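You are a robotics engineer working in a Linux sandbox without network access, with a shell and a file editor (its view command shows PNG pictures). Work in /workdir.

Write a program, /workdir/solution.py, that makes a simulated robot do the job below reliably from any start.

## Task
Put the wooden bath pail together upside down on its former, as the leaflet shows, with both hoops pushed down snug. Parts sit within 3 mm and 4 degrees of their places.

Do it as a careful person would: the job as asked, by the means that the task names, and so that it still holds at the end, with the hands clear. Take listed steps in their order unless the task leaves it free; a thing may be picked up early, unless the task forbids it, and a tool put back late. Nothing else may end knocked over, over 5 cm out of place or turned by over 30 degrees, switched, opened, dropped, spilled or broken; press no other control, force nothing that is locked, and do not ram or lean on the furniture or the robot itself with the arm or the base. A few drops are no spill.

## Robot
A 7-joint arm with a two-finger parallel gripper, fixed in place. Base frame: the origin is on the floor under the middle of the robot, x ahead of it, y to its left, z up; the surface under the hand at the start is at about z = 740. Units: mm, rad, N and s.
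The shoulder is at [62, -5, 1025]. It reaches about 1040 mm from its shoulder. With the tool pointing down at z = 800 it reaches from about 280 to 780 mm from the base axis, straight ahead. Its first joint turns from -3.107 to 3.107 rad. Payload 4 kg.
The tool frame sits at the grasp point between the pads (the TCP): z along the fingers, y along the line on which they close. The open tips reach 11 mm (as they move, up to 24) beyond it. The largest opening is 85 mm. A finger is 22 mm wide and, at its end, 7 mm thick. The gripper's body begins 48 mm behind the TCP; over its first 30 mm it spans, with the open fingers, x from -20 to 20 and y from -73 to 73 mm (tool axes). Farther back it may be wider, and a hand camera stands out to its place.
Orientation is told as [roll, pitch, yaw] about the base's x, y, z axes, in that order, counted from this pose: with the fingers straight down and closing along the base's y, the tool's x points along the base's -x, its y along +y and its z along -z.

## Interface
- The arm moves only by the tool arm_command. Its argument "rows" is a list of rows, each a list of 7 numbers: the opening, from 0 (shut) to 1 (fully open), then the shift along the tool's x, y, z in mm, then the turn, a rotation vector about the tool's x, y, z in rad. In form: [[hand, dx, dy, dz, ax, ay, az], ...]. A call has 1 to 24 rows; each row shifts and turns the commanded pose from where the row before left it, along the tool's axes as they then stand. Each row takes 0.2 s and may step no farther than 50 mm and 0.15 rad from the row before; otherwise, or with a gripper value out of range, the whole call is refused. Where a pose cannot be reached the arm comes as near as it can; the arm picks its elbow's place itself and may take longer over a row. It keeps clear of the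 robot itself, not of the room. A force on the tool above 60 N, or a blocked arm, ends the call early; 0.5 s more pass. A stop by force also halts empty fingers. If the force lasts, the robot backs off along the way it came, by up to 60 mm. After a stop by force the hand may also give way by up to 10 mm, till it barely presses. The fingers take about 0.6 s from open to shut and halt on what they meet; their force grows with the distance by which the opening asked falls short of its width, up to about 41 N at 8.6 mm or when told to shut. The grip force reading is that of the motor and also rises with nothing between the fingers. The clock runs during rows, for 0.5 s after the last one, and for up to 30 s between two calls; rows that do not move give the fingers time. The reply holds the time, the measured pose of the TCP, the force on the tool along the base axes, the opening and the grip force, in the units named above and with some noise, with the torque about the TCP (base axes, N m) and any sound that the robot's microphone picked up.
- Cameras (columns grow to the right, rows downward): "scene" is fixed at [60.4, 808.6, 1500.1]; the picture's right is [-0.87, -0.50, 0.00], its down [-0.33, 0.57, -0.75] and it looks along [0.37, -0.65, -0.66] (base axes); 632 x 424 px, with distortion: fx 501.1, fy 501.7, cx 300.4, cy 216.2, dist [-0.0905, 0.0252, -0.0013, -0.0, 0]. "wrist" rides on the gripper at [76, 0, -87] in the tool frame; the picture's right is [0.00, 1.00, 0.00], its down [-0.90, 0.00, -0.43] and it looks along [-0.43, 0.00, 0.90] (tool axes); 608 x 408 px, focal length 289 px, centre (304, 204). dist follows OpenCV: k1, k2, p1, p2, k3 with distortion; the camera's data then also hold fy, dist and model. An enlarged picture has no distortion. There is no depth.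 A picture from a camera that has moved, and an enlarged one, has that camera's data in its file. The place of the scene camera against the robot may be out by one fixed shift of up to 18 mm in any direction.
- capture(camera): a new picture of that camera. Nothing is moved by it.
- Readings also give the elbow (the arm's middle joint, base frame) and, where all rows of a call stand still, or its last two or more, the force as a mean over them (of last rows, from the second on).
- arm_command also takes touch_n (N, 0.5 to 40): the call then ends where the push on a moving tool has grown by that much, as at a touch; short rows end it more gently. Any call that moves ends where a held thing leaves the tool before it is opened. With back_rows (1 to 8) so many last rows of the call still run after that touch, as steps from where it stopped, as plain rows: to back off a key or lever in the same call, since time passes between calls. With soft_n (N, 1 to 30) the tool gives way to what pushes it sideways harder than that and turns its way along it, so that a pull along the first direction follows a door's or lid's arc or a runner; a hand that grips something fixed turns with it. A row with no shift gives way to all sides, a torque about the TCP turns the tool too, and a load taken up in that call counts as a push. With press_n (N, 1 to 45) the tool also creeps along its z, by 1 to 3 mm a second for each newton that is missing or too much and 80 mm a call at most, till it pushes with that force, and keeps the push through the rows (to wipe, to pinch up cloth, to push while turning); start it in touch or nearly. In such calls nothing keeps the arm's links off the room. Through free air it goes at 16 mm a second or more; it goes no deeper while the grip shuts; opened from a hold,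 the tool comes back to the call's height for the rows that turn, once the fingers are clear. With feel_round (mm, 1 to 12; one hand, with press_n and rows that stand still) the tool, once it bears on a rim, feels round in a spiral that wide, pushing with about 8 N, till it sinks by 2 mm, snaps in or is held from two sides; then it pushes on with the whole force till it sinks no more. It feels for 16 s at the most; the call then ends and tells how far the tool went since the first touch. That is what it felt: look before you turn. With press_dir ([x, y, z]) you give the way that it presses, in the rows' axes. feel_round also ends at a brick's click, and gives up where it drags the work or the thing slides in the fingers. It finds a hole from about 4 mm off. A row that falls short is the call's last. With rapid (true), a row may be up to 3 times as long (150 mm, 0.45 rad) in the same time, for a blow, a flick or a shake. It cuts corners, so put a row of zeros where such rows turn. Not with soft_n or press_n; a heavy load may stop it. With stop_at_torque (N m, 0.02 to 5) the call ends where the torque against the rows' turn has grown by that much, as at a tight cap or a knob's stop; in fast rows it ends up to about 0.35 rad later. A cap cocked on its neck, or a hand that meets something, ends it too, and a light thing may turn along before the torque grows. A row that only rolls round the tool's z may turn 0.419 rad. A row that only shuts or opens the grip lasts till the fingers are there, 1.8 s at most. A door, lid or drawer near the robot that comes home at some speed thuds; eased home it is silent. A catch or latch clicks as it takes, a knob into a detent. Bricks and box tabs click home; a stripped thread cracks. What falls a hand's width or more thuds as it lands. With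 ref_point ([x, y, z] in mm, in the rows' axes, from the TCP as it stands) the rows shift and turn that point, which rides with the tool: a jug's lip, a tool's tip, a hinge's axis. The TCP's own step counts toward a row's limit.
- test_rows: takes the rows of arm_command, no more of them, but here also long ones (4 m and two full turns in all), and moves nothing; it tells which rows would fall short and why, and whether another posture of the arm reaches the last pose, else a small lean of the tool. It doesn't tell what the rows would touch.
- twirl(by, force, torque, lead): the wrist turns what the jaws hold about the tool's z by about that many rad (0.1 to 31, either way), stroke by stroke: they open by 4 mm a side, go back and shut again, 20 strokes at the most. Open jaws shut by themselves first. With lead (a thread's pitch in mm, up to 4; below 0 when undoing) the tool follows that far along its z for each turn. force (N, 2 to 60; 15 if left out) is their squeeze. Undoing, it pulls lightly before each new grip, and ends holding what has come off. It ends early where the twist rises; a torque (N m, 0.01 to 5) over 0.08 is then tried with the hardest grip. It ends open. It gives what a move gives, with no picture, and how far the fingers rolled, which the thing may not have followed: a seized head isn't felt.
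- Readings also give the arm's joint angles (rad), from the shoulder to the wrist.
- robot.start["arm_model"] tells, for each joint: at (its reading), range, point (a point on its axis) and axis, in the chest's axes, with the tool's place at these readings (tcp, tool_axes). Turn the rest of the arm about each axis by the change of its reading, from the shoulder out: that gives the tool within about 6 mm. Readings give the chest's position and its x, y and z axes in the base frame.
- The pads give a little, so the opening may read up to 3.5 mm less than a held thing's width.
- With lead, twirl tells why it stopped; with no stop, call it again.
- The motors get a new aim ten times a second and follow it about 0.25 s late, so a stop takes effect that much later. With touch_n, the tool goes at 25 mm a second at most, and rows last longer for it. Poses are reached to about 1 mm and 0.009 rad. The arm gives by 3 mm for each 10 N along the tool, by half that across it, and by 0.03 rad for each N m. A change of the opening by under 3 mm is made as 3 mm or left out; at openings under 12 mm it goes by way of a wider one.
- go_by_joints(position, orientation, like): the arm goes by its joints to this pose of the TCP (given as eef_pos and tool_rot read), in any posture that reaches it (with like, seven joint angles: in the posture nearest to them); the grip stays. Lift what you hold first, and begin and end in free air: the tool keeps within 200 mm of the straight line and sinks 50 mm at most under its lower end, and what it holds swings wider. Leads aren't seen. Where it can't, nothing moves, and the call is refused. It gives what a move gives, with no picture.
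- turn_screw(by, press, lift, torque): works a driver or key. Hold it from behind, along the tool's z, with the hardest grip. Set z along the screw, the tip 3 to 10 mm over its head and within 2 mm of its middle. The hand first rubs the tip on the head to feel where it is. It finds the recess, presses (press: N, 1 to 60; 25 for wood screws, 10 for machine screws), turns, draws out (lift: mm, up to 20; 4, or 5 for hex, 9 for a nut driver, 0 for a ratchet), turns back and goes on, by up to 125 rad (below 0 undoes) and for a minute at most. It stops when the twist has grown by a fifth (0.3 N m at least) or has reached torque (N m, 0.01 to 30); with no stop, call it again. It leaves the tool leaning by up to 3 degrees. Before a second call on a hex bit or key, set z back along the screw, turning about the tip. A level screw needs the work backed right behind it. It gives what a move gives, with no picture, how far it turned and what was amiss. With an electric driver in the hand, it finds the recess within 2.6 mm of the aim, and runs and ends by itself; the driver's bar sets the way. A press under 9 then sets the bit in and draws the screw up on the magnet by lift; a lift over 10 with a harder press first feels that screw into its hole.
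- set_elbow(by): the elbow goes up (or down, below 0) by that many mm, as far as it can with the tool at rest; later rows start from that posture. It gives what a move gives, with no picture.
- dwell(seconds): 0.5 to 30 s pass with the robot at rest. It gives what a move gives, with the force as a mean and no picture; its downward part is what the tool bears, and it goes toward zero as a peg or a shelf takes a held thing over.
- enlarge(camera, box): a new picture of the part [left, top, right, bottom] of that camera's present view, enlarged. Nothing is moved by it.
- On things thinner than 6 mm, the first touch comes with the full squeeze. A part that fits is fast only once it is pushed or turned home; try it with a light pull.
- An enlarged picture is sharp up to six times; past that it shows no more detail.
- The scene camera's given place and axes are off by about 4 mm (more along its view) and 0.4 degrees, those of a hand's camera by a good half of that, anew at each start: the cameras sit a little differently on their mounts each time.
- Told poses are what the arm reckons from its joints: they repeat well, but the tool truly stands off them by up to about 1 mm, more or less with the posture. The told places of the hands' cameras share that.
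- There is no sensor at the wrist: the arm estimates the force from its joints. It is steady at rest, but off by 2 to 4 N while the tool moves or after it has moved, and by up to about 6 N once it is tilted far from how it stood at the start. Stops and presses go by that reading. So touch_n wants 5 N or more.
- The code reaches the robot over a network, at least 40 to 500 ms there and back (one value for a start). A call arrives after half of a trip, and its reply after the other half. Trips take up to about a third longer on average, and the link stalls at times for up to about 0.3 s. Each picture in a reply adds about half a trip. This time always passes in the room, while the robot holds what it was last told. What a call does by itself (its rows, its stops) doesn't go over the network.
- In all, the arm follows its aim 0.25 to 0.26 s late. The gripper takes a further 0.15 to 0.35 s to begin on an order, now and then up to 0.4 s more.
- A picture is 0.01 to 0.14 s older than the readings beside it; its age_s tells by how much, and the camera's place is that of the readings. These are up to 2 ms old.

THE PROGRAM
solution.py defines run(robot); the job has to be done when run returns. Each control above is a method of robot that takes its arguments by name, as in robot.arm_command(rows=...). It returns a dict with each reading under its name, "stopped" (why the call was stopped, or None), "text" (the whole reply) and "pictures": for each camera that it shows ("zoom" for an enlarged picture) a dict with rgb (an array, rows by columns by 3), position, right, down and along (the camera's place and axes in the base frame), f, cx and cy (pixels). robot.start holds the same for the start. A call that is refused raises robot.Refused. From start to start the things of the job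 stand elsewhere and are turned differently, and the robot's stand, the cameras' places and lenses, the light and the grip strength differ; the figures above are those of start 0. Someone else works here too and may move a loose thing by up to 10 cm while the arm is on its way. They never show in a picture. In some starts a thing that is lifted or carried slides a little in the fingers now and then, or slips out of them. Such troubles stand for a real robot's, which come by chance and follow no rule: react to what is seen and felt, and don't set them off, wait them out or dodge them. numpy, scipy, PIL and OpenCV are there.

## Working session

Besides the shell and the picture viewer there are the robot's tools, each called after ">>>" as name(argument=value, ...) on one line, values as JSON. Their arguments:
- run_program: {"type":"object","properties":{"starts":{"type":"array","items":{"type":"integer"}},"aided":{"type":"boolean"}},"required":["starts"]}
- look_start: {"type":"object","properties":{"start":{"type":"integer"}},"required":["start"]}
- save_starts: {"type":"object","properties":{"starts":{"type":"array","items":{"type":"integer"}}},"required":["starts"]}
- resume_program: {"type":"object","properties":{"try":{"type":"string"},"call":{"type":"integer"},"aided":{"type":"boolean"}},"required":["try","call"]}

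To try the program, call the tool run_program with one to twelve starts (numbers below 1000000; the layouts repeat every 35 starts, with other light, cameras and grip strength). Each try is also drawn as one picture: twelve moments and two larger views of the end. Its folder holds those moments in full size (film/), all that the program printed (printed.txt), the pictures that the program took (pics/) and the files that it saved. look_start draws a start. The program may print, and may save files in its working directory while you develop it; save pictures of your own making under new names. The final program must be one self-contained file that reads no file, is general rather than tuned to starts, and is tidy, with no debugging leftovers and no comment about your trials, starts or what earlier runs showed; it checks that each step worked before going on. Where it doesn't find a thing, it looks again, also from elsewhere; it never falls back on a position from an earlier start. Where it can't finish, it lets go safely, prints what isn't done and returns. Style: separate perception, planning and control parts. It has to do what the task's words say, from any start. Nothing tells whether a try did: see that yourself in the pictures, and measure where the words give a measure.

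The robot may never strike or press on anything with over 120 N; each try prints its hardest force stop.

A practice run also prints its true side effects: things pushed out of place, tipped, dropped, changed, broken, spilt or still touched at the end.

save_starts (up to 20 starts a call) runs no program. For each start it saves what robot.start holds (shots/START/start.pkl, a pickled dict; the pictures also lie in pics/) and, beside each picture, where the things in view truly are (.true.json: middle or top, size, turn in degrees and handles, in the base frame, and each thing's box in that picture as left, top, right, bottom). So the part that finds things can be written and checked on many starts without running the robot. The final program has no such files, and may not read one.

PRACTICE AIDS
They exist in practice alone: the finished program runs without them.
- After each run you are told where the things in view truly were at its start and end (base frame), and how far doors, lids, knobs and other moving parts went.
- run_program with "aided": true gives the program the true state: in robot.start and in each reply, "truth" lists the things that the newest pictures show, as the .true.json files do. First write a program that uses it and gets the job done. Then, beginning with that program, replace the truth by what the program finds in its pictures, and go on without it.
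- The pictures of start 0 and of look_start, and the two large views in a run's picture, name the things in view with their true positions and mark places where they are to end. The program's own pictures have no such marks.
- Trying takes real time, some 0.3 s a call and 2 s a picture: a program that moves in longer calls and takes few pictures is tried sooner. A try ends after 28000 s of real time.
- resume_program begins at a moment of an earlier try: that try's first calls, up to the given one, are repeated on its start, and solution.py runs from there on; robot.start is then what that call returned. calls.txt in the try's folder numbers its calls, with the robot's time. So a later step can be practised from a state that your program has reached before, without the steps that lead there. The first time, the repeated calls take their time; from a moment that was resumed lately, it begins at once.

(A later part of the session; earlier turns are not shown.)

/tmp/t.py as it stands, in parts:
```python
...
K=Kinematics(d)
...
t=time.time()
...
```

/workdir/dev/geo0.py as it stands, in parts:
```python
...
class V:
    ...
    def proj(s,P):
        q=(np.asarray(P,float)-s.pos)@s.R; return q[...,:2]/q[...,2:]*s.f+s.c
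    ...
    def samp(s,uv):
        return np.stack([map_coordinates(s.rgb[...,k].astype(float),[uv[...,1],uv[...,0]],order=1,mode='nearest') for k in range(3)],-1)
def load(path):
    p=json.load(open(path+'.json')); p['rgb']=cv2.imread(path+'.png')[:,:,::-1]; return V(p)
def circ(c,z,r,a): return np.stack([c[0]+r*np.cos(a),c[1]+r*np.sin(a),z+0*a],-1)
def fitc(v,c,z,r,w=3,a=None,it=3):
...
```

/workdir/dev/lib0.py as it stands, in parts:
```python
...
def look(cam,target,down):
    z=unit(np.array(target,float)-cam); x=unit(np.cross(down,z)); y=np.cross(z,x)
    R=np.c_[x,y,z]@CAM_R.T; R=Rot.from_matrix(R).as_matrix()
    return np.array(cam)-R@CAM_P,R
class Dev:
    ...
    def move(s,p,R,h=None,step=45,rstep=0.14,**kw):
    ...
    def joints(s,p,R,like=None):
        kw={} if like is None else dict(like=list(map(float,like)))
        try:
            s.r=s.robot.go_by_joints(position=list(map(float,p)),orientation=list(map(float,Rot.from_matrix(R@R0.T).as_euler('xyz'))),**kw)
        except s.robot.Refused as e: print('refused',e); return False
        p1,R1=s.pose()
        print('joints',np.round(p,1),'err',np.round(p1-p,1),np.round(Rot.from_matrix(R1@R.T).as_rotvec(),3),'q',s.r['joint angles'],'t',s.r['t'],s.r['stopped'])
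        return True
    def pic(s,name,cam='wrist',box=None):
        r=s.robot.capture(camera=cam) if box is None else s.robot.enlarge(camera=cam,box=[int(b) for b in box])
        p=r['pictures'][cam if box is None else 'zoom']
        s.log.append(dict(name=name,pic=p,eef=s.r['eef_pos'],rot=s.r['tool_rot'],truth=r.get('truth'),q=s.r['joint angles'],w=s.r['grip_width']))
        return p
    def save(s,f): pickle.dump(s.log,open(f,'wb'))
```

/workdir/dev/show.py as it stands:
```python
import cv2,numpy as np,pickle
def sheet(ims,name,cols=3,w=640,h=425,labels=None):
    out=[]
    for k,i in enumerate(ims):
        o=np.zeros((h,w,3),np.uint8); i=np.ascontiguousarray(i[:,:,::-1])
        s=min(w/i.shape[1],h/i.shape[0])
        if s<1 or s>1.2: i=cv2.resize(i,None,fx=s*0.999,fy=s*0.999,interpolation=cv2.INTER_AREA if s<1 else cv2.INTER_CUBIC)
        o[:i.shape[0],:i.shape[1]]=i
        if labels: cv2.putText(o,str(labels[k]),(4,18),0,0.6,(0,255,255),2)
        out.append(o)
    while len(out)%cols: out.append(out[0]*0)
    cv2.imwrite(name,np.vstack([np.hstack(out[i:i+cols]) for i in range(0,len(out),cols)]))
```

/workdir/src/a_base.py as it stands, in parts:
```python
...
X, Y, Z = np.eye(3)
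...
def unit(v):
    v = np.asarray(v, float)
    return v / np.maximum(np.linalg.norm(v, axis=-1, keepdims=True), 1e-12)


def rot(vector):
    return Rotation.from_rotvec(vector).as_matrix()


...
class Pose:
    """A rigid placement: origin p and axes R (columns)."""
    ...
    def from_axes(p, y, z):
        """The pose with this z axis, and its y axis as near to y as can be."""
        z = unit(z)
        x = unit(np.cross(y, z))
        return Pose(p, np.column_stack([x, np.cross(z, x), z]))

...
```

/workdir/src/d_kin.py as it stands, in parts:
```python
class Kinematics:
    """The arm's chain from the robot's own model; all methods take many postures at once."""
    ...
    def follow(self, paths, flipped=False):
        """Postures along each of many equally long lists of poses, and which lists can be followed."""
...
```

>>> run_program(starts=[0])

```text
start 0: the program ran to its end; ended at 175 s after 87 calls; force stops 0; side effects: none; picture: runs/008_start0/film.png
truly, at the start (base frame, mm): pail former middle [470.0, 60.0, 789.0], turned -96.0 degrees; pail bottom middle [429.0, -194.0, 791.0], turned -91.0 degrees; pail stave middle [371.0, 489.0, 796.0], turned -173.0 degrees; pail stave middle [378.0, 426.0, 796.0], turned -173.0 degrees; pail stave middle [386.0, 364.0, 796.0], turned -173.0 degrees; pail stave middle [393.0, 301.0, 796.0], turned -173.0 degrees; pail stave middle [401.0, 239.0, 796.0], turned -173.0 degrees; pail stave middle [430.0, 496.0, 796.0], turned -173.0 degrees; pail stave middle [438.0, 434.0, 796.0], turned -173.0 degrees; pail stave middle [490.0, 470.0, 752.0], turned 112.0 degrees; pail stave middle [453.0, 308.0, 796.0], turned -173.0 degrees; pail stave middle [460.0, 246.0, 796.0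], turned -173.0 degrees; thin copper hoop middle [591.0, 348.0, 752.0], turned -83.0 degrees; broad copper hoop middle [609.0, -287.0, 756.0], turned -158.0 degrees; stave rack middle [521.0, 380.0, 758.0], turned -83.0 degrees
truly, at the end (base frame, mm): pail former middle [470.0, 60.0, 789.0], turned -96.0 degrees; pail bottom middle [429.0, -194.0, 791.0], turned -91.0 degrees; pail stave middle [371.0, 489.0, 796.0], turned -173.0 degrees; pail stave middle [378.0, 426.0, 796.0], turned -173.0 degrees; pail stave middle [386.0, 364.0, 796.0], turned -173.0 degrees; pail stave middle [393.0, 301.0, 796.0], turned -173.0 degrees; pail stave middle [401.0, 239.0, 796.0], turned -173.0 degrees; pail stave middle [430.0, 496.0, 796.0], turned -173.0 degrees; pail stave middle [438.0, 434.0, 796.0], turned -173.0 degrees; pail stave middle [490.0, 470.0, 752.0], turned 112.0 degrees; pail stave middle [453.0, 308.0, 796.0], turned -173.0 degrees; pail stave middle [460.0, 246.0, 796.0], turned -173.0 degrees; thin copper hoop middle [591.0, 348.0, 752.0], turned -83.0 degrees; broad copper hoop middle [609.0, -287.0, 756.0], turned -158.0 degrees; stave rack middle [521.0, 380.0, 758.0], turned -83.0 degrees
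03]
joints [ 470.    29.4 1005.8] err [-0.5 -0.1  0.1] [-0.004 -0.    -0.001] q [-0.108, 0.29, -0.038, 1.669, -0.197, 1.204, 1.716] t 40.4 None
joints [ 439.4   60.  1005.8] err [ 0.2 -0.3 -0.4] [0.002 0.001 0.002] q [0.229, 0.093, 0.054, 1.922, 0.035, 0.93, -0.194] t 49.3 None
joints [ 470.    90.6 1005.8] err [ 0.2  0.2 -0.4] [ 0.001 -0.    -0.001] q [0.377, 0.347, 0.035, 1.585, 0.182, 1.281, -1.974] t 57.7 None
joints [421.3  33.4 996.8] err [-0.5 -0.5 -0.1] [-0.     0.001 -0.001] q [0.051, 0.028, 0.079, 2.04, -0.18, 0.848, -2.51] t 62.5 None
joints [449.9 111.8 996.8] err [0.1 0.  0.1] [ 0.001  0.    -0.001] q [0.456, 0.293, -0.026, 1.712, 0.295, 1.183, 1.34] t 77.0 None
joints [482.6   5.9 996.8] err [ 0.2 -0.4  0.3] [-0.003 -0.003 -0.001] q [-0.152, 0.379, 0.023, 1.583, -0.262, 1.293, -1.082] t 87.3 None
joints [ 500.2   60.  1004.4] err [-0.1  0.  -0.4] [-0.    -0.001 -0.002] q [0.12, 0.45, 0.0, 1.421, -0.016, 1.4, -0.12] t 93.4 None
joints [ 460.2   69.  1007.7] err [0.  0.2 0.1] [-0.002  0.001 -0.004] q [0.276, 0.23, 0.051, 1.728, 0.086, 1.127, -1.007] t 99.2 None
joints [473.8 420.  948.5] err [-0.6  0.  -0. ] [-0.003  0.    -0.001] q [0.731, 0.866, 0.01, 0.846, -0.129, 1.573, 2.424] t 112.4 None
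joints [406.2 420.1 948.5] err [ 0.2 -0.2  0.1] [0.002 0.002 0.001] q [0.97, 0.557, 0.009, 1.436, 0.171, 1.045, -1.042] t 125.2 None
joints [440.  376.3 943.1] err [-0.2  0.  -0.3] [ 0.003 -0.    -0.001] q [0.674, 0.504, 0.035, 1.574, -0.302, 0.915, -2.051] t 131.0 None
joints [384.3 402.8 937. ] err [ 0.  -0.3 -0.3] [-0.004 -0.001 -0.001] q [1.049, 0.426, 0.017, 1.763, 0.37, 0.712, 2.154] t 145.9 None
joints [441.  417.5 951.5] err [ 0.   0.2 -0.9] [-0.001 -0.001  0.003] q [0.831, 0.681, 0.002, 1.187, 0.0, 1.276, 1.115] t 151.8 None
joints [ 330.  420. 1000.] err [ 0.1 -0.4 -0.3] [ 0.003 -0.002  0.004] q [0.995, 0.483, -0.002, 1.37, 0.002, 1.283, 0.049] t 157.7 None
move [ 330.  420. 1000.] err [-0.2  0.5  0.7] [-0.001  0.005 -0.003] q [0.995, 0.492, -0.002, 1.356, -0.003, 1.299, 0.044] F [-0.1, 0.6, -0.7] 85.1 None
move [ 330.  420. 1000.] err [ 0.3  0.  -0.2] [-0.002  0.    -0.001] q [0.998, 0.489, 0.0, 1.361, 0.002, 1.292, 0.04] F [-0.1, -0.2, -0.9] 42.9 None
move [ 330.  420. 1000.] err [ 0.3  0.  -0.3] [-0.002  0.    -0.001] q [0.997, 0.489, 0.0, 1.361, 0.002, 1.292, 0.04] F [-0.1, -0.2, -0.9] 10.9 None
move [ 330.  420. 1000.] err [-0.7 -0.4 -0.1] [-0.002  0.    -0.001] q [0.998, 0.487, 0.0, 1.365, 0.002, 1.292, 0.04] F [0.0, -0.1, -0.9] 0.0 None
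```

```bash
cd /workdir; head -c 2600 runs/008_start0/printed.txt
```

```text
joints [ 520.  100. 1000.] err [-0.2 -0.4 -0.3] [0.    0.003 0.001] q [0.227, 0.422, 0.024, 1.468, -0.012, 1.253, 0.442] t 6.7 None
dwell 8.5 [-0.2 -0.1 -0.2] [0.    0.003 0.002] [0.5, 0.4, -0.2]
dwell 10.3 [-0.2 -0.2 -0.2] [0.    0.003 0.002] [0.6, 0.5, -0.3]
zero 11.4 [-0.2 -0.1 -0.2] [0.    0.003 0.002] [0.5, 0.5, -0.4]
zero 12.4 [-0.2 -0.2 -0.2] [0.    0.003 0.002] [0.5, 0.5, -0.4]
zero 13.4 [-0.2 -0.2 -0.3] [0.    0.003 0.002] [0.6, 0.4, -0.4]
zero 14.4 [-0.2 -0.2 -0.2] [0.    0.003 0.002] [0.5, 0.5, -0.4]
half 15.5 [0.4 0.1 0.1] [0.    0.003 0.002] [0.7, 0.3, -0.4]
half 16.5 [-0.  -0.3  0.1] [0.    0.003 0.002] [0.7, 0.4, -0.4]
half 17.5 [0.3 0.2 0.1] [0.    0.003 0.002] [0.3, 0.2, -0.6]
half 18.6 [-0.1 -0.2  0.1] [0.    0.003 0.002] [0.3, 0.0, -0.6]
half 19.6 [ 0.6  0.1 -0.1] [0.    0.003 0.002] [0.4, -0.4, -0.9]
half 20.6 [ 0.1 -0.3 -0.1] [0.    0.003 0.002] [0.3, -0.3, -0.9]
half 21.6 [ 0.5 -0.3  0.1] [0.    0.003 0.002] [0.0, -0.5, -0.4]
half 22.7 [-0.  -0.7  0.1] [0.    0.003 0.002] [0.0, -0.6, -0.5]
big 24.3 [-0.4  0.2  0.1] [-0.     0.004  0.002] [-0.4, 0.1, -0.3]
big 25.9 [-0.   0.1  0.7] [0.    0.003 0.002] [-0.1, -0.5, -2.2]
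big 27.5 [-0.2  0.4 -0.6] [-0.     0.004  0.002] [0.7, -0.7, -0.1]
big 29.2 [0.1 0.2 0.5] [0.    0.003 0.002] [-0.1, -0.7, -2.3]
big 30.8 [-0.2  0.4 -0.5] [-0.     0.004  0.002] [0.1, -0.2, -0.1]
big 32.4 [-0.   0.4  0.7] [0.    0.003 0.002] [-0.2, -0.5, -1.5]
big 34.0 [-0.   0.4 -0.3] [-0.     0.004  0.002] [0.5, 0.7, 0.5]
big 35.7 [-0.2  0.4  0.3] [0.    0.003 0.002] [0.3, 0.5, -1.0]
no ik [ 500.64414331   60.         1005.78811803]
joints [ 470.    29.4 1005.8] err [-0.5 -0.1  0.1] [-0.004 -0.    -0.001] q [-0.108, 0.29, -0.038, 1.669, -0.197, 1.204, 1.716] t 40.4 None
joints [ 439.4   60.  1005.8] err [ 0.2 -0.3 -0.4] [0.002 0.001 0.002] q [0.229, 0.093, 0.054, 1.922, 0.035, 0.93, -0.194] t 49.3 None
joints [ 470.    90.6 1005.8] err [ 0.2  0.2 -0.4] [ 0.001 -0.    -0.001] q [0.377, 0.347, 0.035, 1.585, 0.182, 1.281, -1.974] t 57.7 None
joints [421.3  33.4 996.8] err [-0.5 -0.5 -0.1] [-0.     0.001 -0.001] q [0.051, 0.028, 0.079, 2.04, -0.18, 0.848, -2.51] t 62.5 None
joints [449.9 111.8 996.8] err [0.1 0.  0.1] [ 0.001  0.    -0.001] q [0.456, 0.293, -0.026, 1.712, 0.295, 1.183, 1.34] t 77.0 None
joints [482.6   5.9 996.8] err [ 0.2 -0.4  0.3] [-0.003 -0.003 -0.001] q [-0.152, 0.379, 0.023, 1.583, -0.262, 1.293, -1.082] t 87.3 None
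joints [ 500.2   60.  1004.4] err [-0.1  0.  -0.4] [-0.    -0.001 -0.002] q [0.12, 0.45, 0.0, 1.421, -0.016, 1.4, -0.12] t 93.4 None
joints [ 460.2   69.  1007.7] err [0.  0.2 0.1] [-0
```

```bash
cd /workdir; cat > dev/m1.py <<'E'
import sys; sys.path.insert(0,'/workdir/dev')
from geo0 import *
from show import *
L=pickle.load(open('/workdir/runs/008_start0/e2.pkl','rb'))+pickle.load(open('/workdir/runs/006_start0/e1.pkl','rb'))
def corr(v,m):
    w=V.__new__(V); w.__dict__.update(v.__dict__); w.pos=v.pos+v.R@m[:3]; w.R=v.R@Rot.from_rotvec(m[3:6]/300).as_matrix(); return w
def search(v,P,T,w):
    uv=v.proj(P); t=v.proj(P+T*0.1)-uv; t/=np.linalg.norm(t,axis=1,keepdims=True); n=np.c_[t[:,1],-t[:,0]]
    d=np.arange(-w-2,w+2.01,0.25)
    I=sum(v.samp(uv[:,None]+n[:,None]*d[None,:,None]+t[:,None]*k) for k in (-1.5,0,1.5))/3
    g=np.linalg.norm(gaussian_filter(I,(0,3,0),order=(0,1,0)),axis=-1)*4; g[:,:8]=0; g[:,-8:]=0
    k=(g*np.exp(-0.5*(d/w)**2)).argmax(1); i=np.arange(len(k)); k=np.clip(k,1,len(d)-2)
    a,b,c=g[i,k-1],g[i,k],g[i,k+1]; off=d[k]+0.25*np.clip(0.5*(a-c)/np.minimum(a-2*b+c,-1e-6),-1,1)
    ok=(b>3)&(uv[:,0]>6)&(uv[:,1]>6)&(uv[:,0]<v.rgb.shape[1]-6)&(uv[:,1]<v.rgb.shape[0]-6)
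    return uv+n*off[:,None],n,ok
def fit(views,model,x,prior,ws=(12,8,5,3,2,2)):
    x=np.array(x,float)
    for w in ws:
        obs=[]
        for v in views:
            c=corr(v,x); P,T,vis=model(x,c); tg,n,ok=search(c,P,T,w); obs.append((tg,n,ok&vis))
        def res(x):
            r=[]
            for v,(tg,n,ok) in zip(views,obs):
                c=corr(v,x); r.append(((c.proj(model(x,c)[0])-tg)*n).sum(1)[ok])
            return np.concatenate(r+[prior(x)])
        s=least_squares(res,x,loss='cauchy',f_scale=max(0.4,w/6)); x=s.x
    return x,np.median(abs(s.fun)),obs
def draw(views,model,x,k=2):
    out=[]
    for v in views:
        c=corr(v,x); P,T,vis=model(x,c); im=cv2.resize(v.rgb,None,fx=k,fy=k,interpolation=cv2.INTER_CUBIC)
        for u in (c.proj(P)[vis]+0.5)*k-0.5: cv2.circle(im,(int(round(u[0])),int(round(u[1]))),1,(0,0,255),-1)
        out.append(im)
    return out
if __name__=='__main__':
    vs=[V(l['pic']) for l in L if l['name'] in('calz','ftopz','fsidez')]
    a=np.linspace(0,2*np.pi,120,endpoint=False); Tn=np.c_[-np.sin(a),np.cos(a),0*a]
    def m1(x,v): return circ(x[6:8],x[8],x[9],a),Tn,np.ones(len(a),bool)
    x,e,_=fit(vs,m1,[0]*6+[470,60,838,73.5],lambda x:x[:6]*0.2); print(x.round(2),e)
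    x0=x.copy()
    def hidden(P,v,c):
        h=np.zeros(len(P),bool)
        for z in np.linspace(765,838,12):
            Q=P+(v.pos-P)*((z-P[:,2:])/(v.pos[2]-P[:,2:])); h|=np.hypot(*(Q[:,:2]-c).T)<74+(838-z)*0.0875+1
        return h
    def m2(x,v):
        P=circ(x[6:8],x[10],x[11],a); P2=circ(x[6:8],x[8],x[9],a)
        return np.r_[P2,P],np.r_[Tn,Tn],np.r_[a>-1,~hidden(P,v,x[6:8])]
    x,e,_=fit(vs,m2,[*x0,762,105],lambda x:x[:6]*0.2,(3,2,2)); print(x.round(2),e)
    for z,r in ((762,93),(756,81),(756,91),(759,91)):
        def m3(y,v):
            P=circ(x[6:8],y[6],y[7],a); return P,Tn,~hidden(P,v,x[6:8])|((r<85)&((v.pos-P)[:,:2]*np.c_[np.cos(a),np.sin(a)]).sum(1).__gt__(0))
        y,e,_=fit(vs,m3,[*x[:6],z,r],lambda y:(y[:6]-x[:6])*1e3,(3,2,2,1.5)); print(z,r,y[6:].round(2),e)
    np.save('/workdir/dev/m0.npy',x)
    for v in vs:
        print(fitc(corr(v,x),x[6:8],x[8],x[9],1.5))
    D={l['name']:corr(V(l['pic']),x) for l in L}
    print('disc',fitc(D['discz'],(429,-194),796,73,3))
    for r in (87,90): print('thin',fitc(D['thinz'],(591,348),758,r,1.4))
    for r in (82.5,85.5): print('broad',fitc(D['broadz'],(609,-287),766,r,1.4))
    sheet([l['pic']['rgb'] for l in L if l['name'] in('stz','g1','g0.5','g0.12','g0')][:9],'/workdir/v/a.png')
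E
python3 dev/m1.py
```

```text
[ 3.2000e-01  2.9100e+00  3.4200e+00  4.5000e-01  1.6300e+00 -2.3900e+00
  4.7017e+02  6.0520e+01  8.3772e+02  7.3370e+01] 0.18017939548577117
[ 1.6300e+00  3.3100e+00  3.4800e+00  8.8000e-01 -7.0000e-02 -6.1000e-01
  4.7018e+02  6.0540e+01  8.3776e+02  7.3340e+01  7.6306e+02  1.0468e+02] 0.18379155867294827
762 93 [762.91  92.61] 0.16348990089703969
756 81 [757.72  80.37] 0.1516583016752288
756 91 [753.    92.04] 0.7418250833103917
759 91 [752.74  92.11] 0.767862378427723
(array([470.24,  60.64,  73.34]), np.float64(0.07))
(array([470.08,  60.45,  73.35]), np.float64(0.07))
(array([470.31,  60.57,  73.39]), np.float64(0.07))
(array([470.15,  60.49,  73.27]), np.float64(0.07))
(array([469.96,  60.58,  73.3 ]), np.float64(0.07))
(array([470.07,  60.85,  73.52]), np.float64(0.07))
(array([470.24,  60.5 ,  73.29]), np.float64(0.07))
(array([470.13,  60.5 ,  73.32]), np.float64(0.07))
(array([470.18,  60.4 ,  73.35]), np.float64(0.07))
(array([470.25,  60.6 ,  73.31]), np.float64(0.07))
disc (array([ 428.87, -193.32,   72.31]), np.float64(0.05))
thin (array([590.76, 348.54,  86.32]), np.float64(0.06))
thin (array([590.65, 348.6 ,  88.67]), np.float64(0.06))
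broad (array([ 609.4 , -287.36,   82.74]), np.float64(0.21))
broad (array([ 609.44, -286.04,   83.91]), np.float64(0.06))
```

View /workdir/v/a.png

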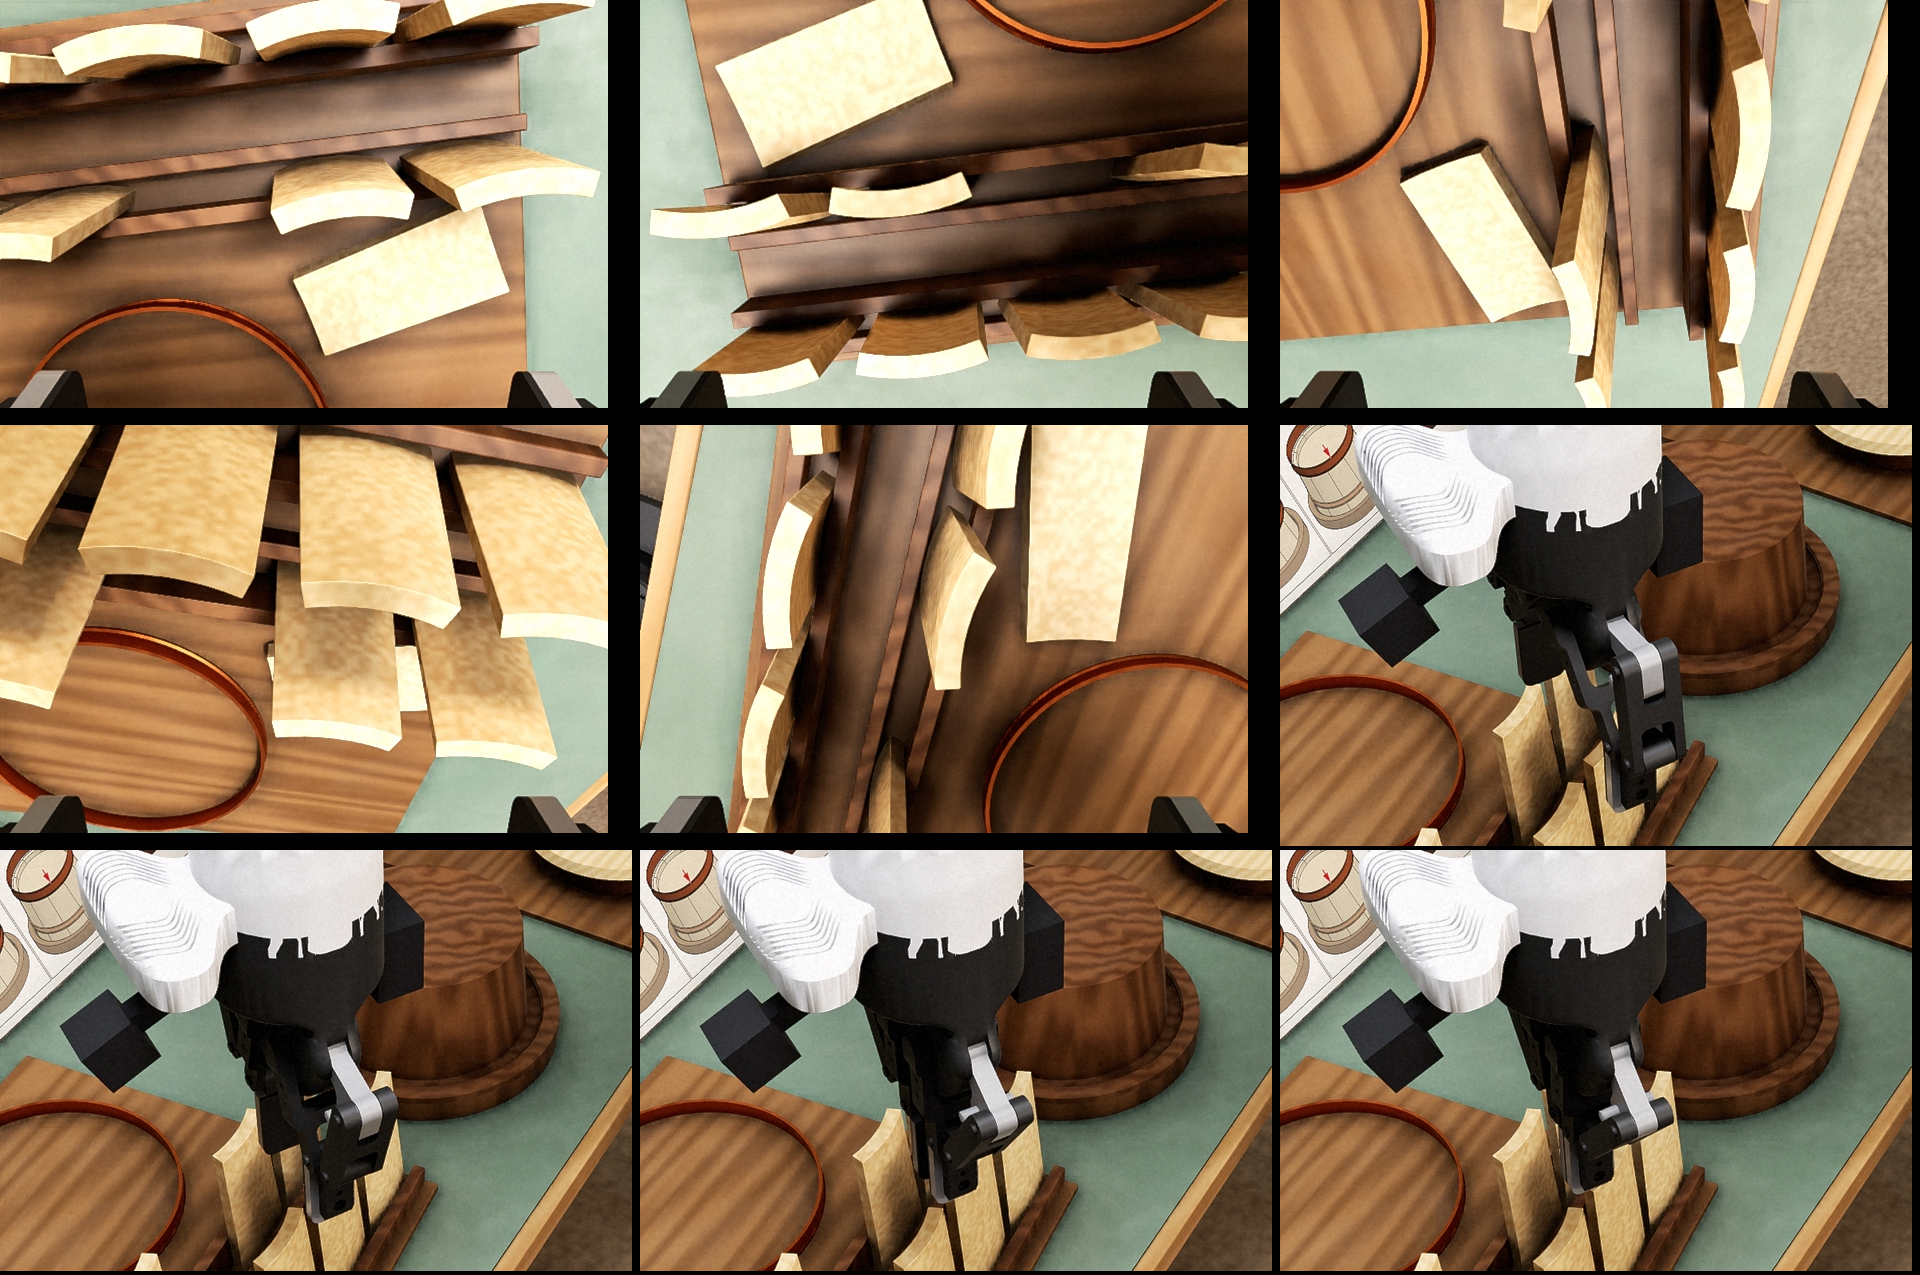

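```bash
cd /workdir; cat > dev/m2.py <<'E'
import sys; sys.path.insert(0,'/workdir/dev')
from m1 import *
m=np.load('/workdir/dev/m0.npy')[:6]
vs=[V(l['pic']) for l in L if l['name'] in('stz','rackz','rack2z')]
def stave(ri,t,sl,al,H=100,so=0):
    P=[];T=[];N1=[];N2=[]
    def pt(r,a,z): return np.array([r*np.cos(a),r*np.sin(a),z])
    Zv=np.array([0,0,1.])
    for z,nz in((0,-1),(H,1)):
        for o in (0,1):
            r=ri+o*t-sl*z
            for a in np.linspace(-al,al,14)[1:-1]:
                P.append(pt(r,a,z));T.append([-np.sin(a),np.cos(a),0]);N1.append(Zv*nz);N2.append((2*o-1)*pt(1,a,sl))
        for s in(-1,1):
            for f in(0.25,0.5,0.75):
                a=s*al;P.append(pt(ri+f*t-sl*z,a,z));T.append(pt(1,a,0));N1.append(Zv*nz);N2.append(s*np.array([-np.sin(a),np.cos(a),0]))
    for s in(-1,1):
        for o in(0,1):
            for z in np.linspace(0,H,16)[1:-1]:
                a=s*al;P.append(pt(ri+o*t-sl*z,a,z));T.append(pt(-sl,a,1));N1.append((2*o-1)*pt(1,a,sl));N2.append(s*np.array([-np.sin(a),np.cos(a),0]))
    return [np.array(k,float) for k in(P,T,N1,N2)]
cs=[(378,426),(386,364),(430,496),(438,434),(371,489)]
def model(x,v):
    P,T,N1,N2=stave(*x[6:11]); P=P-[79,0,50]; out=[]
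    for i in range(len(cs)+1):
        y=x[11+6*i:17+6*i]; R=Rot.from_rotvec(y[3:]/60).as_matrix()@R0s[i]
        Q=P@R.T+y[:3]; e=v.pos-Q; e/=np.linalg.norm(e,axis=1,keepdims=True)
        vis=((N1@R.T*e).sum(1)>0.15)|((N2@R.T*e).sum(1)>0.15)
        if i<len(cs): vis&=P[:,2]>-10
        out.append((Q,T@R.T,vis))
    return [np.concatenate(k) for k in zip(*out)]
R0s=[Rot.from_euler('z',-173,degrees=True).as_matrix()]*5
import json
best=None
for yaw in (112,-68):
    Rl=Rot.from_euler('ZY',[yaw+180,-95],degrees=True).as_matrix()
    R0s=R0s[:5]+[Rl]
    x0=[*m,80.5,9,0.0875,0.31,100]+sum([[*c,796,0,0,0] for c in cs],[])+[490,470,752,0,0,0]
    x,e,obs=fit(vs,model,x0,lambda x:np.r_[(x[:6]-m)*30,[]],(6,4,3,2,1.5))
    print(yaw,e,x[6:11].round(4),np.degrees(x[9]),np.degrees(np.arctan(x[8]))); print(x[11:].reshape(-1,6).round(1)); 
    Rf=Rot.from_rotvec(x[-3:]/60).as_matrix()@Rl; print(Rf.round(2))
    if best is None or e<best[0]: best=(e,x,Rl)
R0s=R0s[:5]+[best[2]]
sheet(draw([vs[0],vs[1],vs[2],vs[6]],model,best[1]),'/workdir/v/a.png',2,950,640)
E
python3 dev/m2.py
```

```text
112 0.2559746772452655 [7.94336e+01 8.97690e+00 7.88000e-02 3.13700e-01 9.97714e+01] 17.972675306165932 4.507117993046831
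[[ 3.769e+02  4.264e+02  7.966e+02 -4.000e-01  8.000e-01 -2.000e-01]
 [ 3.843e+02  3.638e+02  7.967e+02 -3.000e-01  9.000e-01 -1.000e-01]
 [ 4.292e+02  4.963e+02  7.967e+02 -2.000e-01  6.000e-01 -3.000e-01]
 [ 4.368e+02  4.338e+02  7.966e+02 -1.000e-01  5.000e-01 -4.000e-01]
 [ 3.694e+02  4.890e+02  7.965e+02 -3.000e-01  8.000e-01  1.000e-01]
 [ 4.913e+02  4.716e+02  7.525e+02  3.300e+00  1.060e+01  1.600e+00]]
[[ 0.14  0.9  -0.4 ]
 [ 0.03  0.4   0.91]
 [ 0.99 -0.14  0.03]]
-68 0.26028269886779265 [7.91848e+01 8.97350e+00 7.67000e-02 3.13600e-01 9.92043e+01] 17.96546210903463 4.386699444083101
[[ 3.768e+02  4.264e+02  7.971e+02 -3.000e-01  9.000e-01 -2.000e-01]
 [ 3.842e+02  3.638e+02  7.972e+02 -3.000e-01  1.000e+00 -1.000e-01]
 [ 4.292e+02  4.962e+02  7.972e+02 -2.000e-01  7.000e-01 -3.000e-01]
 [ 4.367e+02  4.337e+02  7.972e+02 -1.000e-01  6.000e-01 -4.000e-01]
 [ 3.694e+02  4.889e+02  7.970e+02 -4.000e-01  9.000e-01  1.000e-01]
 [ 4.916e+02  4.699e+02  7.518e+02 -1.050e+01  8.300e+00  1.900e+00]]
[[ 0.17 -0.9   0.4 ]
 [ 0.1  -0.39 -0.92]
 [ 0.98  0.19  0.02]]
```

View /workdir/v/a.png

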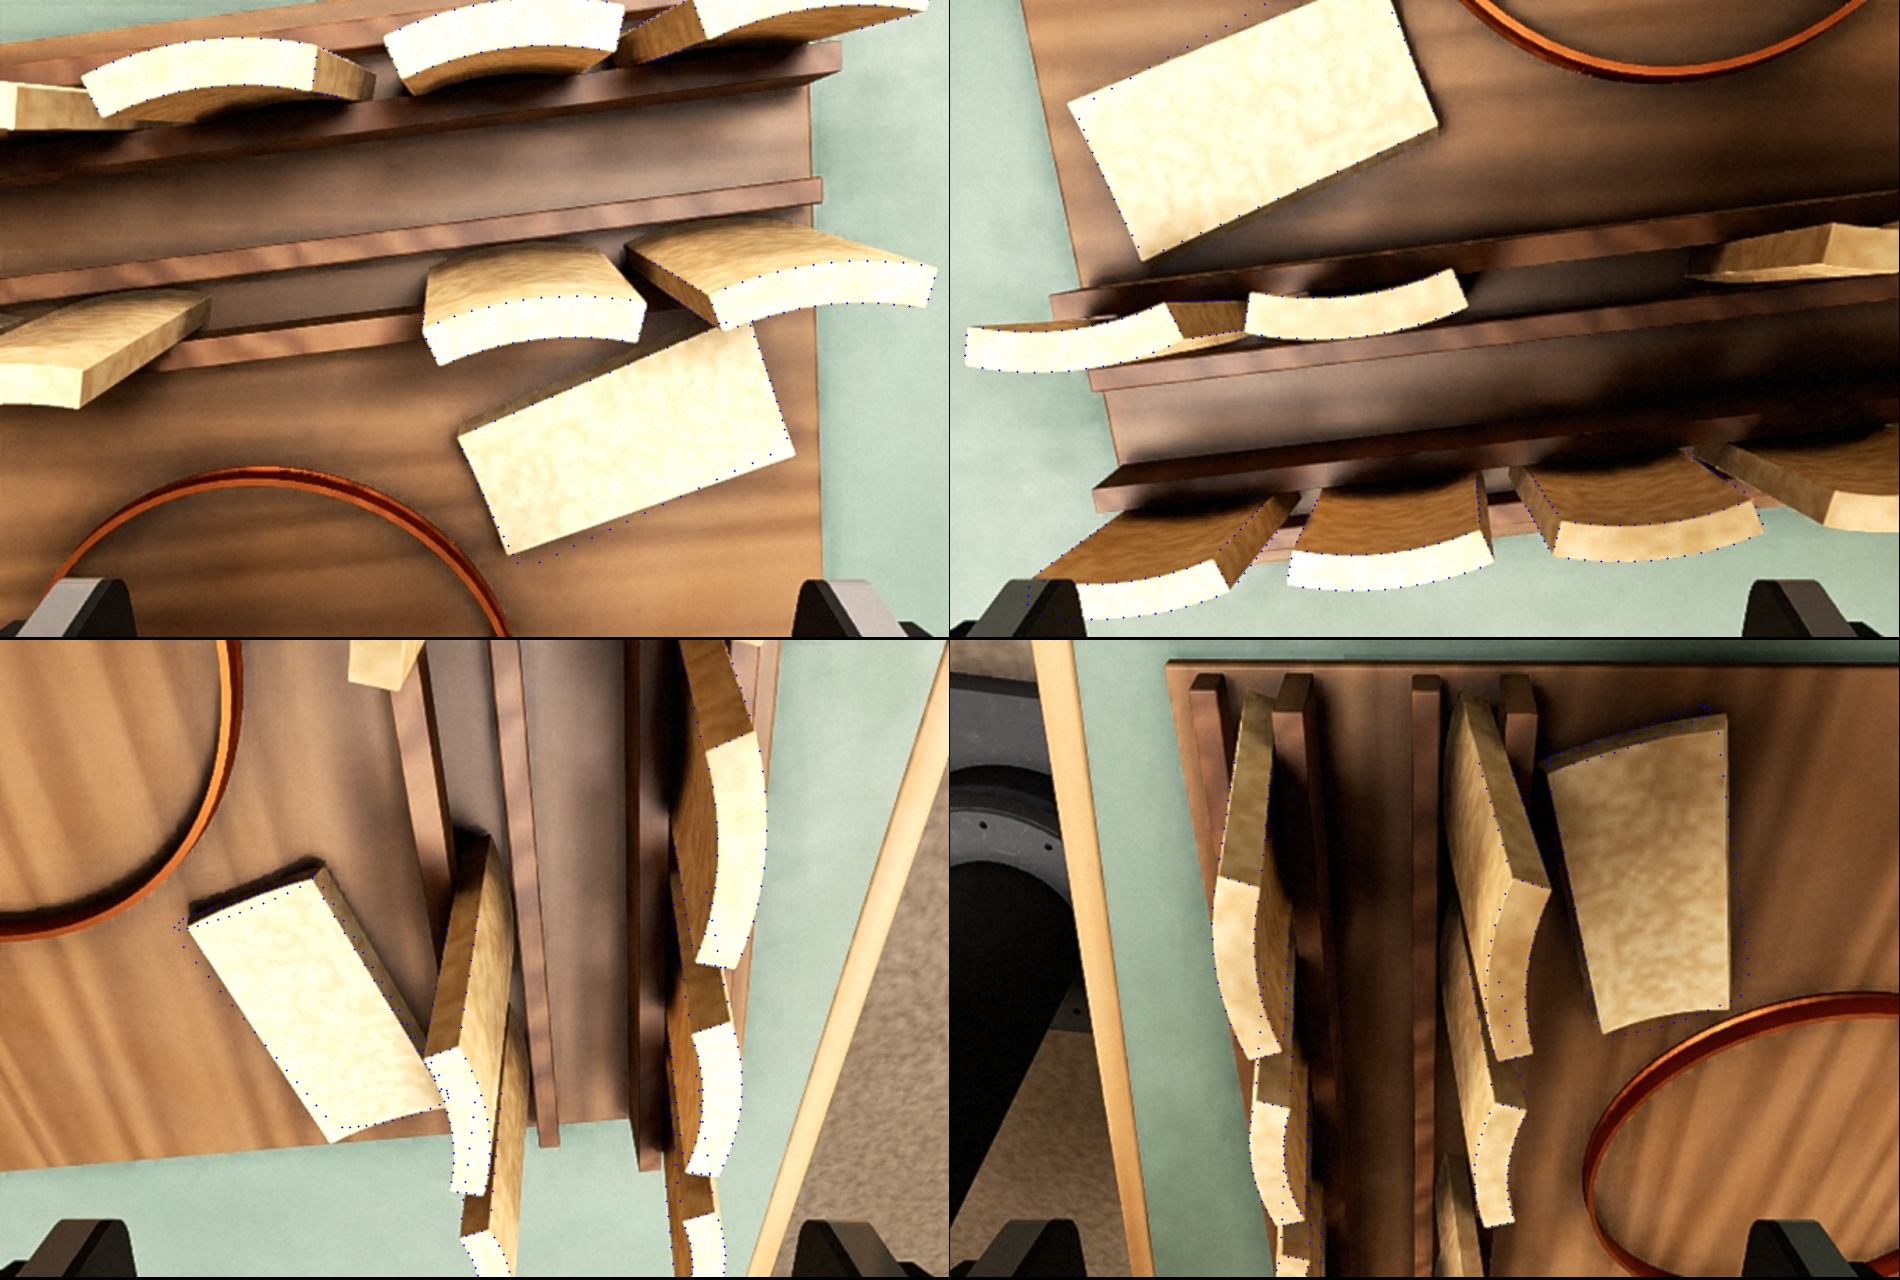

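```bash
cd /workdir; cat > dev/e3.py <<'E'
def run(robot):
    d=Dev(robot); K=Kinematics(robot.start)
    def goto(p,R):
        q,ok=K.follow([[Pose(p,R)]])
        if not ok[0]: print('no ik',p); return False
        return d.joints(p,R,q[0,0])
    c=robot.start['pictures']['scene']
    def szoom(name,P,w):
        q=np.array([c['right'],c['down'],c['along']])@(P-c['position']); u=q[:2]/q[2]*c['f']+[c['cx'],c['cy']]
        d.pic(name,'scene',[u[0]-w,u[1]-w*2/3,u[0]+w,u[1]+w*2/3])
    p=np.array([480,420,960.]); v=unit(p+[0,0,60]-c['position']); z=unit(-Z-v*(-Z@v))
    R=Pose.from_axes(p,np.cross(z,v),z).R
    if not goto(p,R): R=R@rot(Z*np.pi); goto(p,R)
    for h in (1,0.5,0.12):
        d.move(p,R,h=h); d.r=robot.dwell(seconds=1); szoom(f'g{h}',p-60*z,105)
    R=Pose.from_axes(p,v,z).R
    if not goto(p,R): R=R@rot(Z*np.pi); goto(p,R)
    d.r=robot.dwell(seconds=1); szoom('gx',p-100*z,140)
    d.move(p,R,h=1)
    for name,t,cam in (('thin',[591,260,752],[560,110,900]),('broad',[609,-202,756],[590,-50,910]),('ped',[429,-194,770],[500,60,930]),('ped2',[429,-194,770],[200,-330,900])):
        t=np.array(t,float); cam=np.array(cam,float)
        p,R=look(cam,t-Z*10,Z)
        if p[2]<880: 
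            p,R=look(cam,t+Z*50,Z); 
        print(p)
        if p[2]<850: continue
        if goto(p+Z*70,R):
            d.move(p,R); d.r=robot.dwell(seconds=0.5)
            w=d.pic(name); q=np.array([w['right'],w['down'],w['along']])@(t-w['position']); u=q[:2]/q[2]*w['f']+[w['cx'],w['cy']]
            s=60 if name[0]!='p' else 120
            d.pic(name+'z',box=[u[0]-s,u[1]-s*2/3,u[0]+s,u[1]+s*2/3]); d.move(p+Z*70,R)
    d.save('e3.pkl')
E
cat src/a_base.py src/d_kin.py dev/lib0.py dev/e3.py > solution.py
sed -i "s/\[yaw+180,-95\]/[yaw,95]/; s/stave(\*x\[6:11\])/stave(x[6],x[7],0.0875,x[9],100)/; s/(x\[:6\]-m)\*30,\[\]/(x[:6]-m)*30,x[8],x[10]-100/" dev/m2.py; sed -i 's/^import json/np.set_printoptions(suppress=True)/' dev/m2.py; python3 dev/m2.py
```

```text
112 0.27949645220777747 [ 80.8804   8.972    0.       0.3109 100.    ] 17.814852640542846 9.170977945909328e-18
[[377.9 426.5 796.2  -0.3   0.3  -0.2]
 [385.3 364.  796.3  -0.3   0.4  -0.1]
 [430.2 496.4 796.3  -0.    0.1  -0.3]
 [437.8 433.8 796.3  -0.1  -0.   -0.4]
 [370.5 489.1 796.2  -0.2   0.3   0.1]
 [491.2 470.5 752.2   1.1  -2.7  -0.2]]
[[ 0.08 -0.93 -0.37]
 [-0.06 -0.37  0.93]
 [-1.   -0.05 -0.09]]
-68 0.22323413194653105 [ 81.0116   8.9685   0.       0.3108 100.    ] 17.806324353082463 5.8568087858767155e-18
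[[378.  426.5 796.2  -0.3   0.3  -0.2]
 [385.4 364.  796.4  -0.3   0.4  -0.1]
 [430.3 496.4 796.3  -0.    0.2  -0.3]
 [437.9 433.9 796.3  -0.1   0.   -0.4]
 [370.6 489.2 796.2  -0.2   0.3   0. ]
 [489.5 470.4 752.5   0.5  -0.9   0.1]]
[[-0.02  0.93  0.38]
 [ 0.09  0.38 -0.92]
 [-1.    0.02 -0.09]]
```

>>> run_program(starts=[0])

```text
start 0: the program ran to its end; ended at 75 s after 38 calls; force stops 0; side effects: none; picture: runs/009_start0/film.png
truly, at the start (base frame, mm): pail former middle [470.0, 60.0, 789.0], turned -96.0 degrees; pail bottom middle [429.0, -194.0, 791.0], turned -91.0 degrees; pail stave middle [371.0, 489.0, 796.0], turned -173.0 degrees; pail stave middle [378.0, 426.0, 796.0], turned -173.0 degrees; pail stave middle [386.0, 364.0, 796.0], turned -173.0 degrees; pail stave middle [393.0, 301.0, 796.0], turned -173.0 degrees; pail stave middle [401.0, 239.0, 796.0], turned -173.0 degrees; pail stave middle [430.0, 496.0, 796.0], turned -173.0 degrees; pail stave middle [438.0, 434.0, 796.0], turned -173.0 degrees; pail stave middle [490.0, 470.0, 752.0], turned 112.0 degrees; pail stave middle [453.0, 308.0, 796.0], turned -173.0 degrees; pail stave middle [460.0, 246.0, 796.0], turned -173.0 degrees; thin copper hoop middle [591.0, 348.0, 752.0], turned -83.0 degrees; broad copper hoop middle [609.0, -287.0, 756.0], turned -158.0 degrees; stave rack middle [521.0, 380.0, 758.0], turned -83.0 degrees
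truly, at the end (base frame, mm): pail former middle [470.0, 60.0, 789.0], turned -96.0 degrees; pail bottom middle [429.0, -194.0, 791.0], turned -91.0 degrees; pail stave middle [371.0, 489.0, 796.0], turned -173.0 degrees; pail stave middle [378.0, 426.0, 796.0], turned -173.0 degrees; pail stave middle [386.0, 364.0, 796.0], turned -173.0 degrees; pail stave middle [393.0, 301.0, 796.0], turned -173.0 degrees; pail stave middle [401.0, 239.0, 796.0], turned -173.0 degrees; pail stave middle [430.0, 496.0, 796.0], turned -173.0 degrees; pail stave middle [438.0, 434.0, 796.0], turned -173.0 degrees; pail stave middle [490.0, 470.0, 752.0], turned 112.0 degrees; pail stave middle [453.0, 308.0, 796.0], turned -173.0 degrees; pail stave middle [460.0, 246.0, 796.0], turned -173.0 degrees; thin copper hoop middle [591.0, 348.0, 752.0], turned -83.0 degrees; broad copper hoop middle [609.0, -287.0, 756.0], turned -158.0 degrees; hoop board middle [513.0, -240.0, 763.0], turned -91.0 degrees
420. 960.] err [0.1 0.  0.4] [-0.004  0.006 -0.005] q [0.459, 0.911, -0.01, 0.937, -0.639, 1.58, -1.131] F [0.4, 0.5, -1.8] 42.9 None
move [480. 420. 960.] err [ 0.1 -0.1  0.6] [ 0.001 -0.002 -0.003] q [0.459, 0.904, -0.012, 0.949, -0.639, 1.567, -1.122] F [0.1, 0.5, -1.9] 10.9 None
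joints [480. 420. 960.] err [ 0.1 -0.5 -0.2] [-0.001  0.     0.004] q [0.449, 0.911, -0.04, 0.939, -0.616, 1.571, 0.44] t 27.7 None
move [480. 420. 960.] err [-0.2  0.3  0. ] [-0.001  0.    -0.005] q [0.449, 0.906, -0.04, 0.948, -0.618, 1.562, 0.435] F [1.0, 0.5, -2.1] 85.1 None
[582.49524869 218.84797754 866.27921157]
joints [582.5 218.8 936.3] err [ 0.4 -0.3  0.2] [-0.004  0.001 -0.001] q [0.134, 0.585, 0.024, 1.578, -0.698, 0.918, -1.471] t 38.1 None
move [582.5 218.8 866.3] err [ 0.1  0.8 -0.8] [0.004 0.004 0.001] q [0.098, 0.696, -0.028, 1.653, -0.782, 0.77, -1.323] F [0.0, -0.2, 0.7] 85.1 None
move [582.5 218.8 936.3] err [-0.9  0.1  1.1] [0.002 0.    0.001] q [0.133, 0.583, 0.024, 1.583, -0.707, 0.92, -1.463] F [-0.1, -0.9, -0.2] 85.1 None
[ 603.66710072 -159.33680573  873.26196424]
joints [ 603.7 -159.3  943.3] err [-0.1  0.6 -0.2] [ 0.005 -0.002 -0.002] q [-0.028, 0.635, -0.028, 1.442, 0.62, 1.077, 1.395] t 52.2 None
move [ 603.7 -159.3  873.3] err [-0.5 -1.1  0.2] [-0.007  0.001  0.004] q [-0.005, 0.728, 0.005, 1.529, 0.681, 0.927, 1.279] F [-0.2, 1.3, -0.2] 85.1 None
move [ 603.7 -159.3  943.3] err [0.3 0.5 0.2] [ 0.003  0.    -0.003] q [-0.03, 0.637, -0.031, 1.44, 0.623, 1.082, 1.393] F [-0.3, 0.8, -1.6] 85.1 None
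[470.10884986 -46.93453713 895.90404846]
joints [470.1 -46.9 965.9] err [ 0.2 -0.3  0.3] [-0.001  0.002  0.001] q [0.234, 0.496, -0.002, 1.628, 0.494, 1.34, 0.871] t 59.5 None
move [470.1 -46.9 895.9] err [-0.2  0.7 -0. ] [ 0.001 -0.    -0.002] q [0.239, 0.597, 0.005, 1.723, 0.52, 1.168, 0.771] F [0.1, 1.4, -0.6] 85.1 None
move [470.1 -46.9 965.9] err [0.2 0.1 0.4] [ 0.002 -0.001  0.002] q [0.229, 0.494, -0.009, 1.63, 0.494, 1.339, 0.869] F [0.2, 0.9, -2.8] 85.1 None
[ 299.85211166 -270.69918259  898.00529423]
joints [ 299.9 -270.7  968. ] err [ 0.  -0.4 -0.2] [-0.     0.003 -0.001] q [-1.438, 0.433, 0.033, 1.963, -0.787, 1.292, -0.693] t 69.9 None
move [ 299.9 -270.7  898. ] err [-0.2  1.2  0.4] [ 0.002 -0.     0.002] q [-1.443, 0.578, 0.03, 2.033, -0.848, 1.148, -0.522] F [-1.6, -1.4, 2.5] 85.1 None
move [ 299.9 -270.7  968. ] err [-0.6 -0.4  0.4] [-0.002  0.002 -0.001] q [-1.424, 0.429, 0.054, 1.963, -0.791, 1.299, -0.684] F [-1.0, -1.5, 1.3] 85.1 None
```

```bash
cd /workdir; cat > dev/m3.py <<'E'
import sys; sys.path.insert(0,'/workdir/dev')
from m1 import *
m=np.load('/workdir/dev/m0.npy')[:6]
L=pickle.load(open('/workdir/runs/009_start0/e3.pkl','rb'))
R0=np.diag([-1.,1,-1]); ims=[]
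for l in L:
    v=V(l['pic']); n=l['name']
    if n[0]=='g':
        R=Rot.from_euler('xyz',l['rot']).as_matrix()@R0; k=2
        a,z=np.meshgrid(np.arange(-130,130,1/k),np.arange(-190,40,1/k))
        P=np.array(l['eef'])+a[...,None]*R[:,0 if n=='gx' else 1]+z[...,None]*R[:,2]
        im=(255*(v.samp(v.proj(P))/255)**0.5).astype(np.uint8)
        for t in range(-180,40,20): im[(t+190)*k,::3]=(255,0,0); cv2.putText(im,str(t),(0,(t+190)*k),0,0.4,(255,0,0))
        for t in range(-120,130,20): im[::3,(t+130)*k]=(255,0,0); cv2.putText(im,str(t),((t+130)*k-10,455),0,0.4,(255,0,0))
        ims.append(im)
    elif n[-1]=='z': ims.append((255*(v.rgb/255)**0.7).astype(np.uint8))
sheet(ims[:4],'/workdir/v/a.png',4,520,460); sheet(ims[4:],'/workdir/v/b.png',2)
E
python3 dev/m3.py
```

```text
(no output)
```

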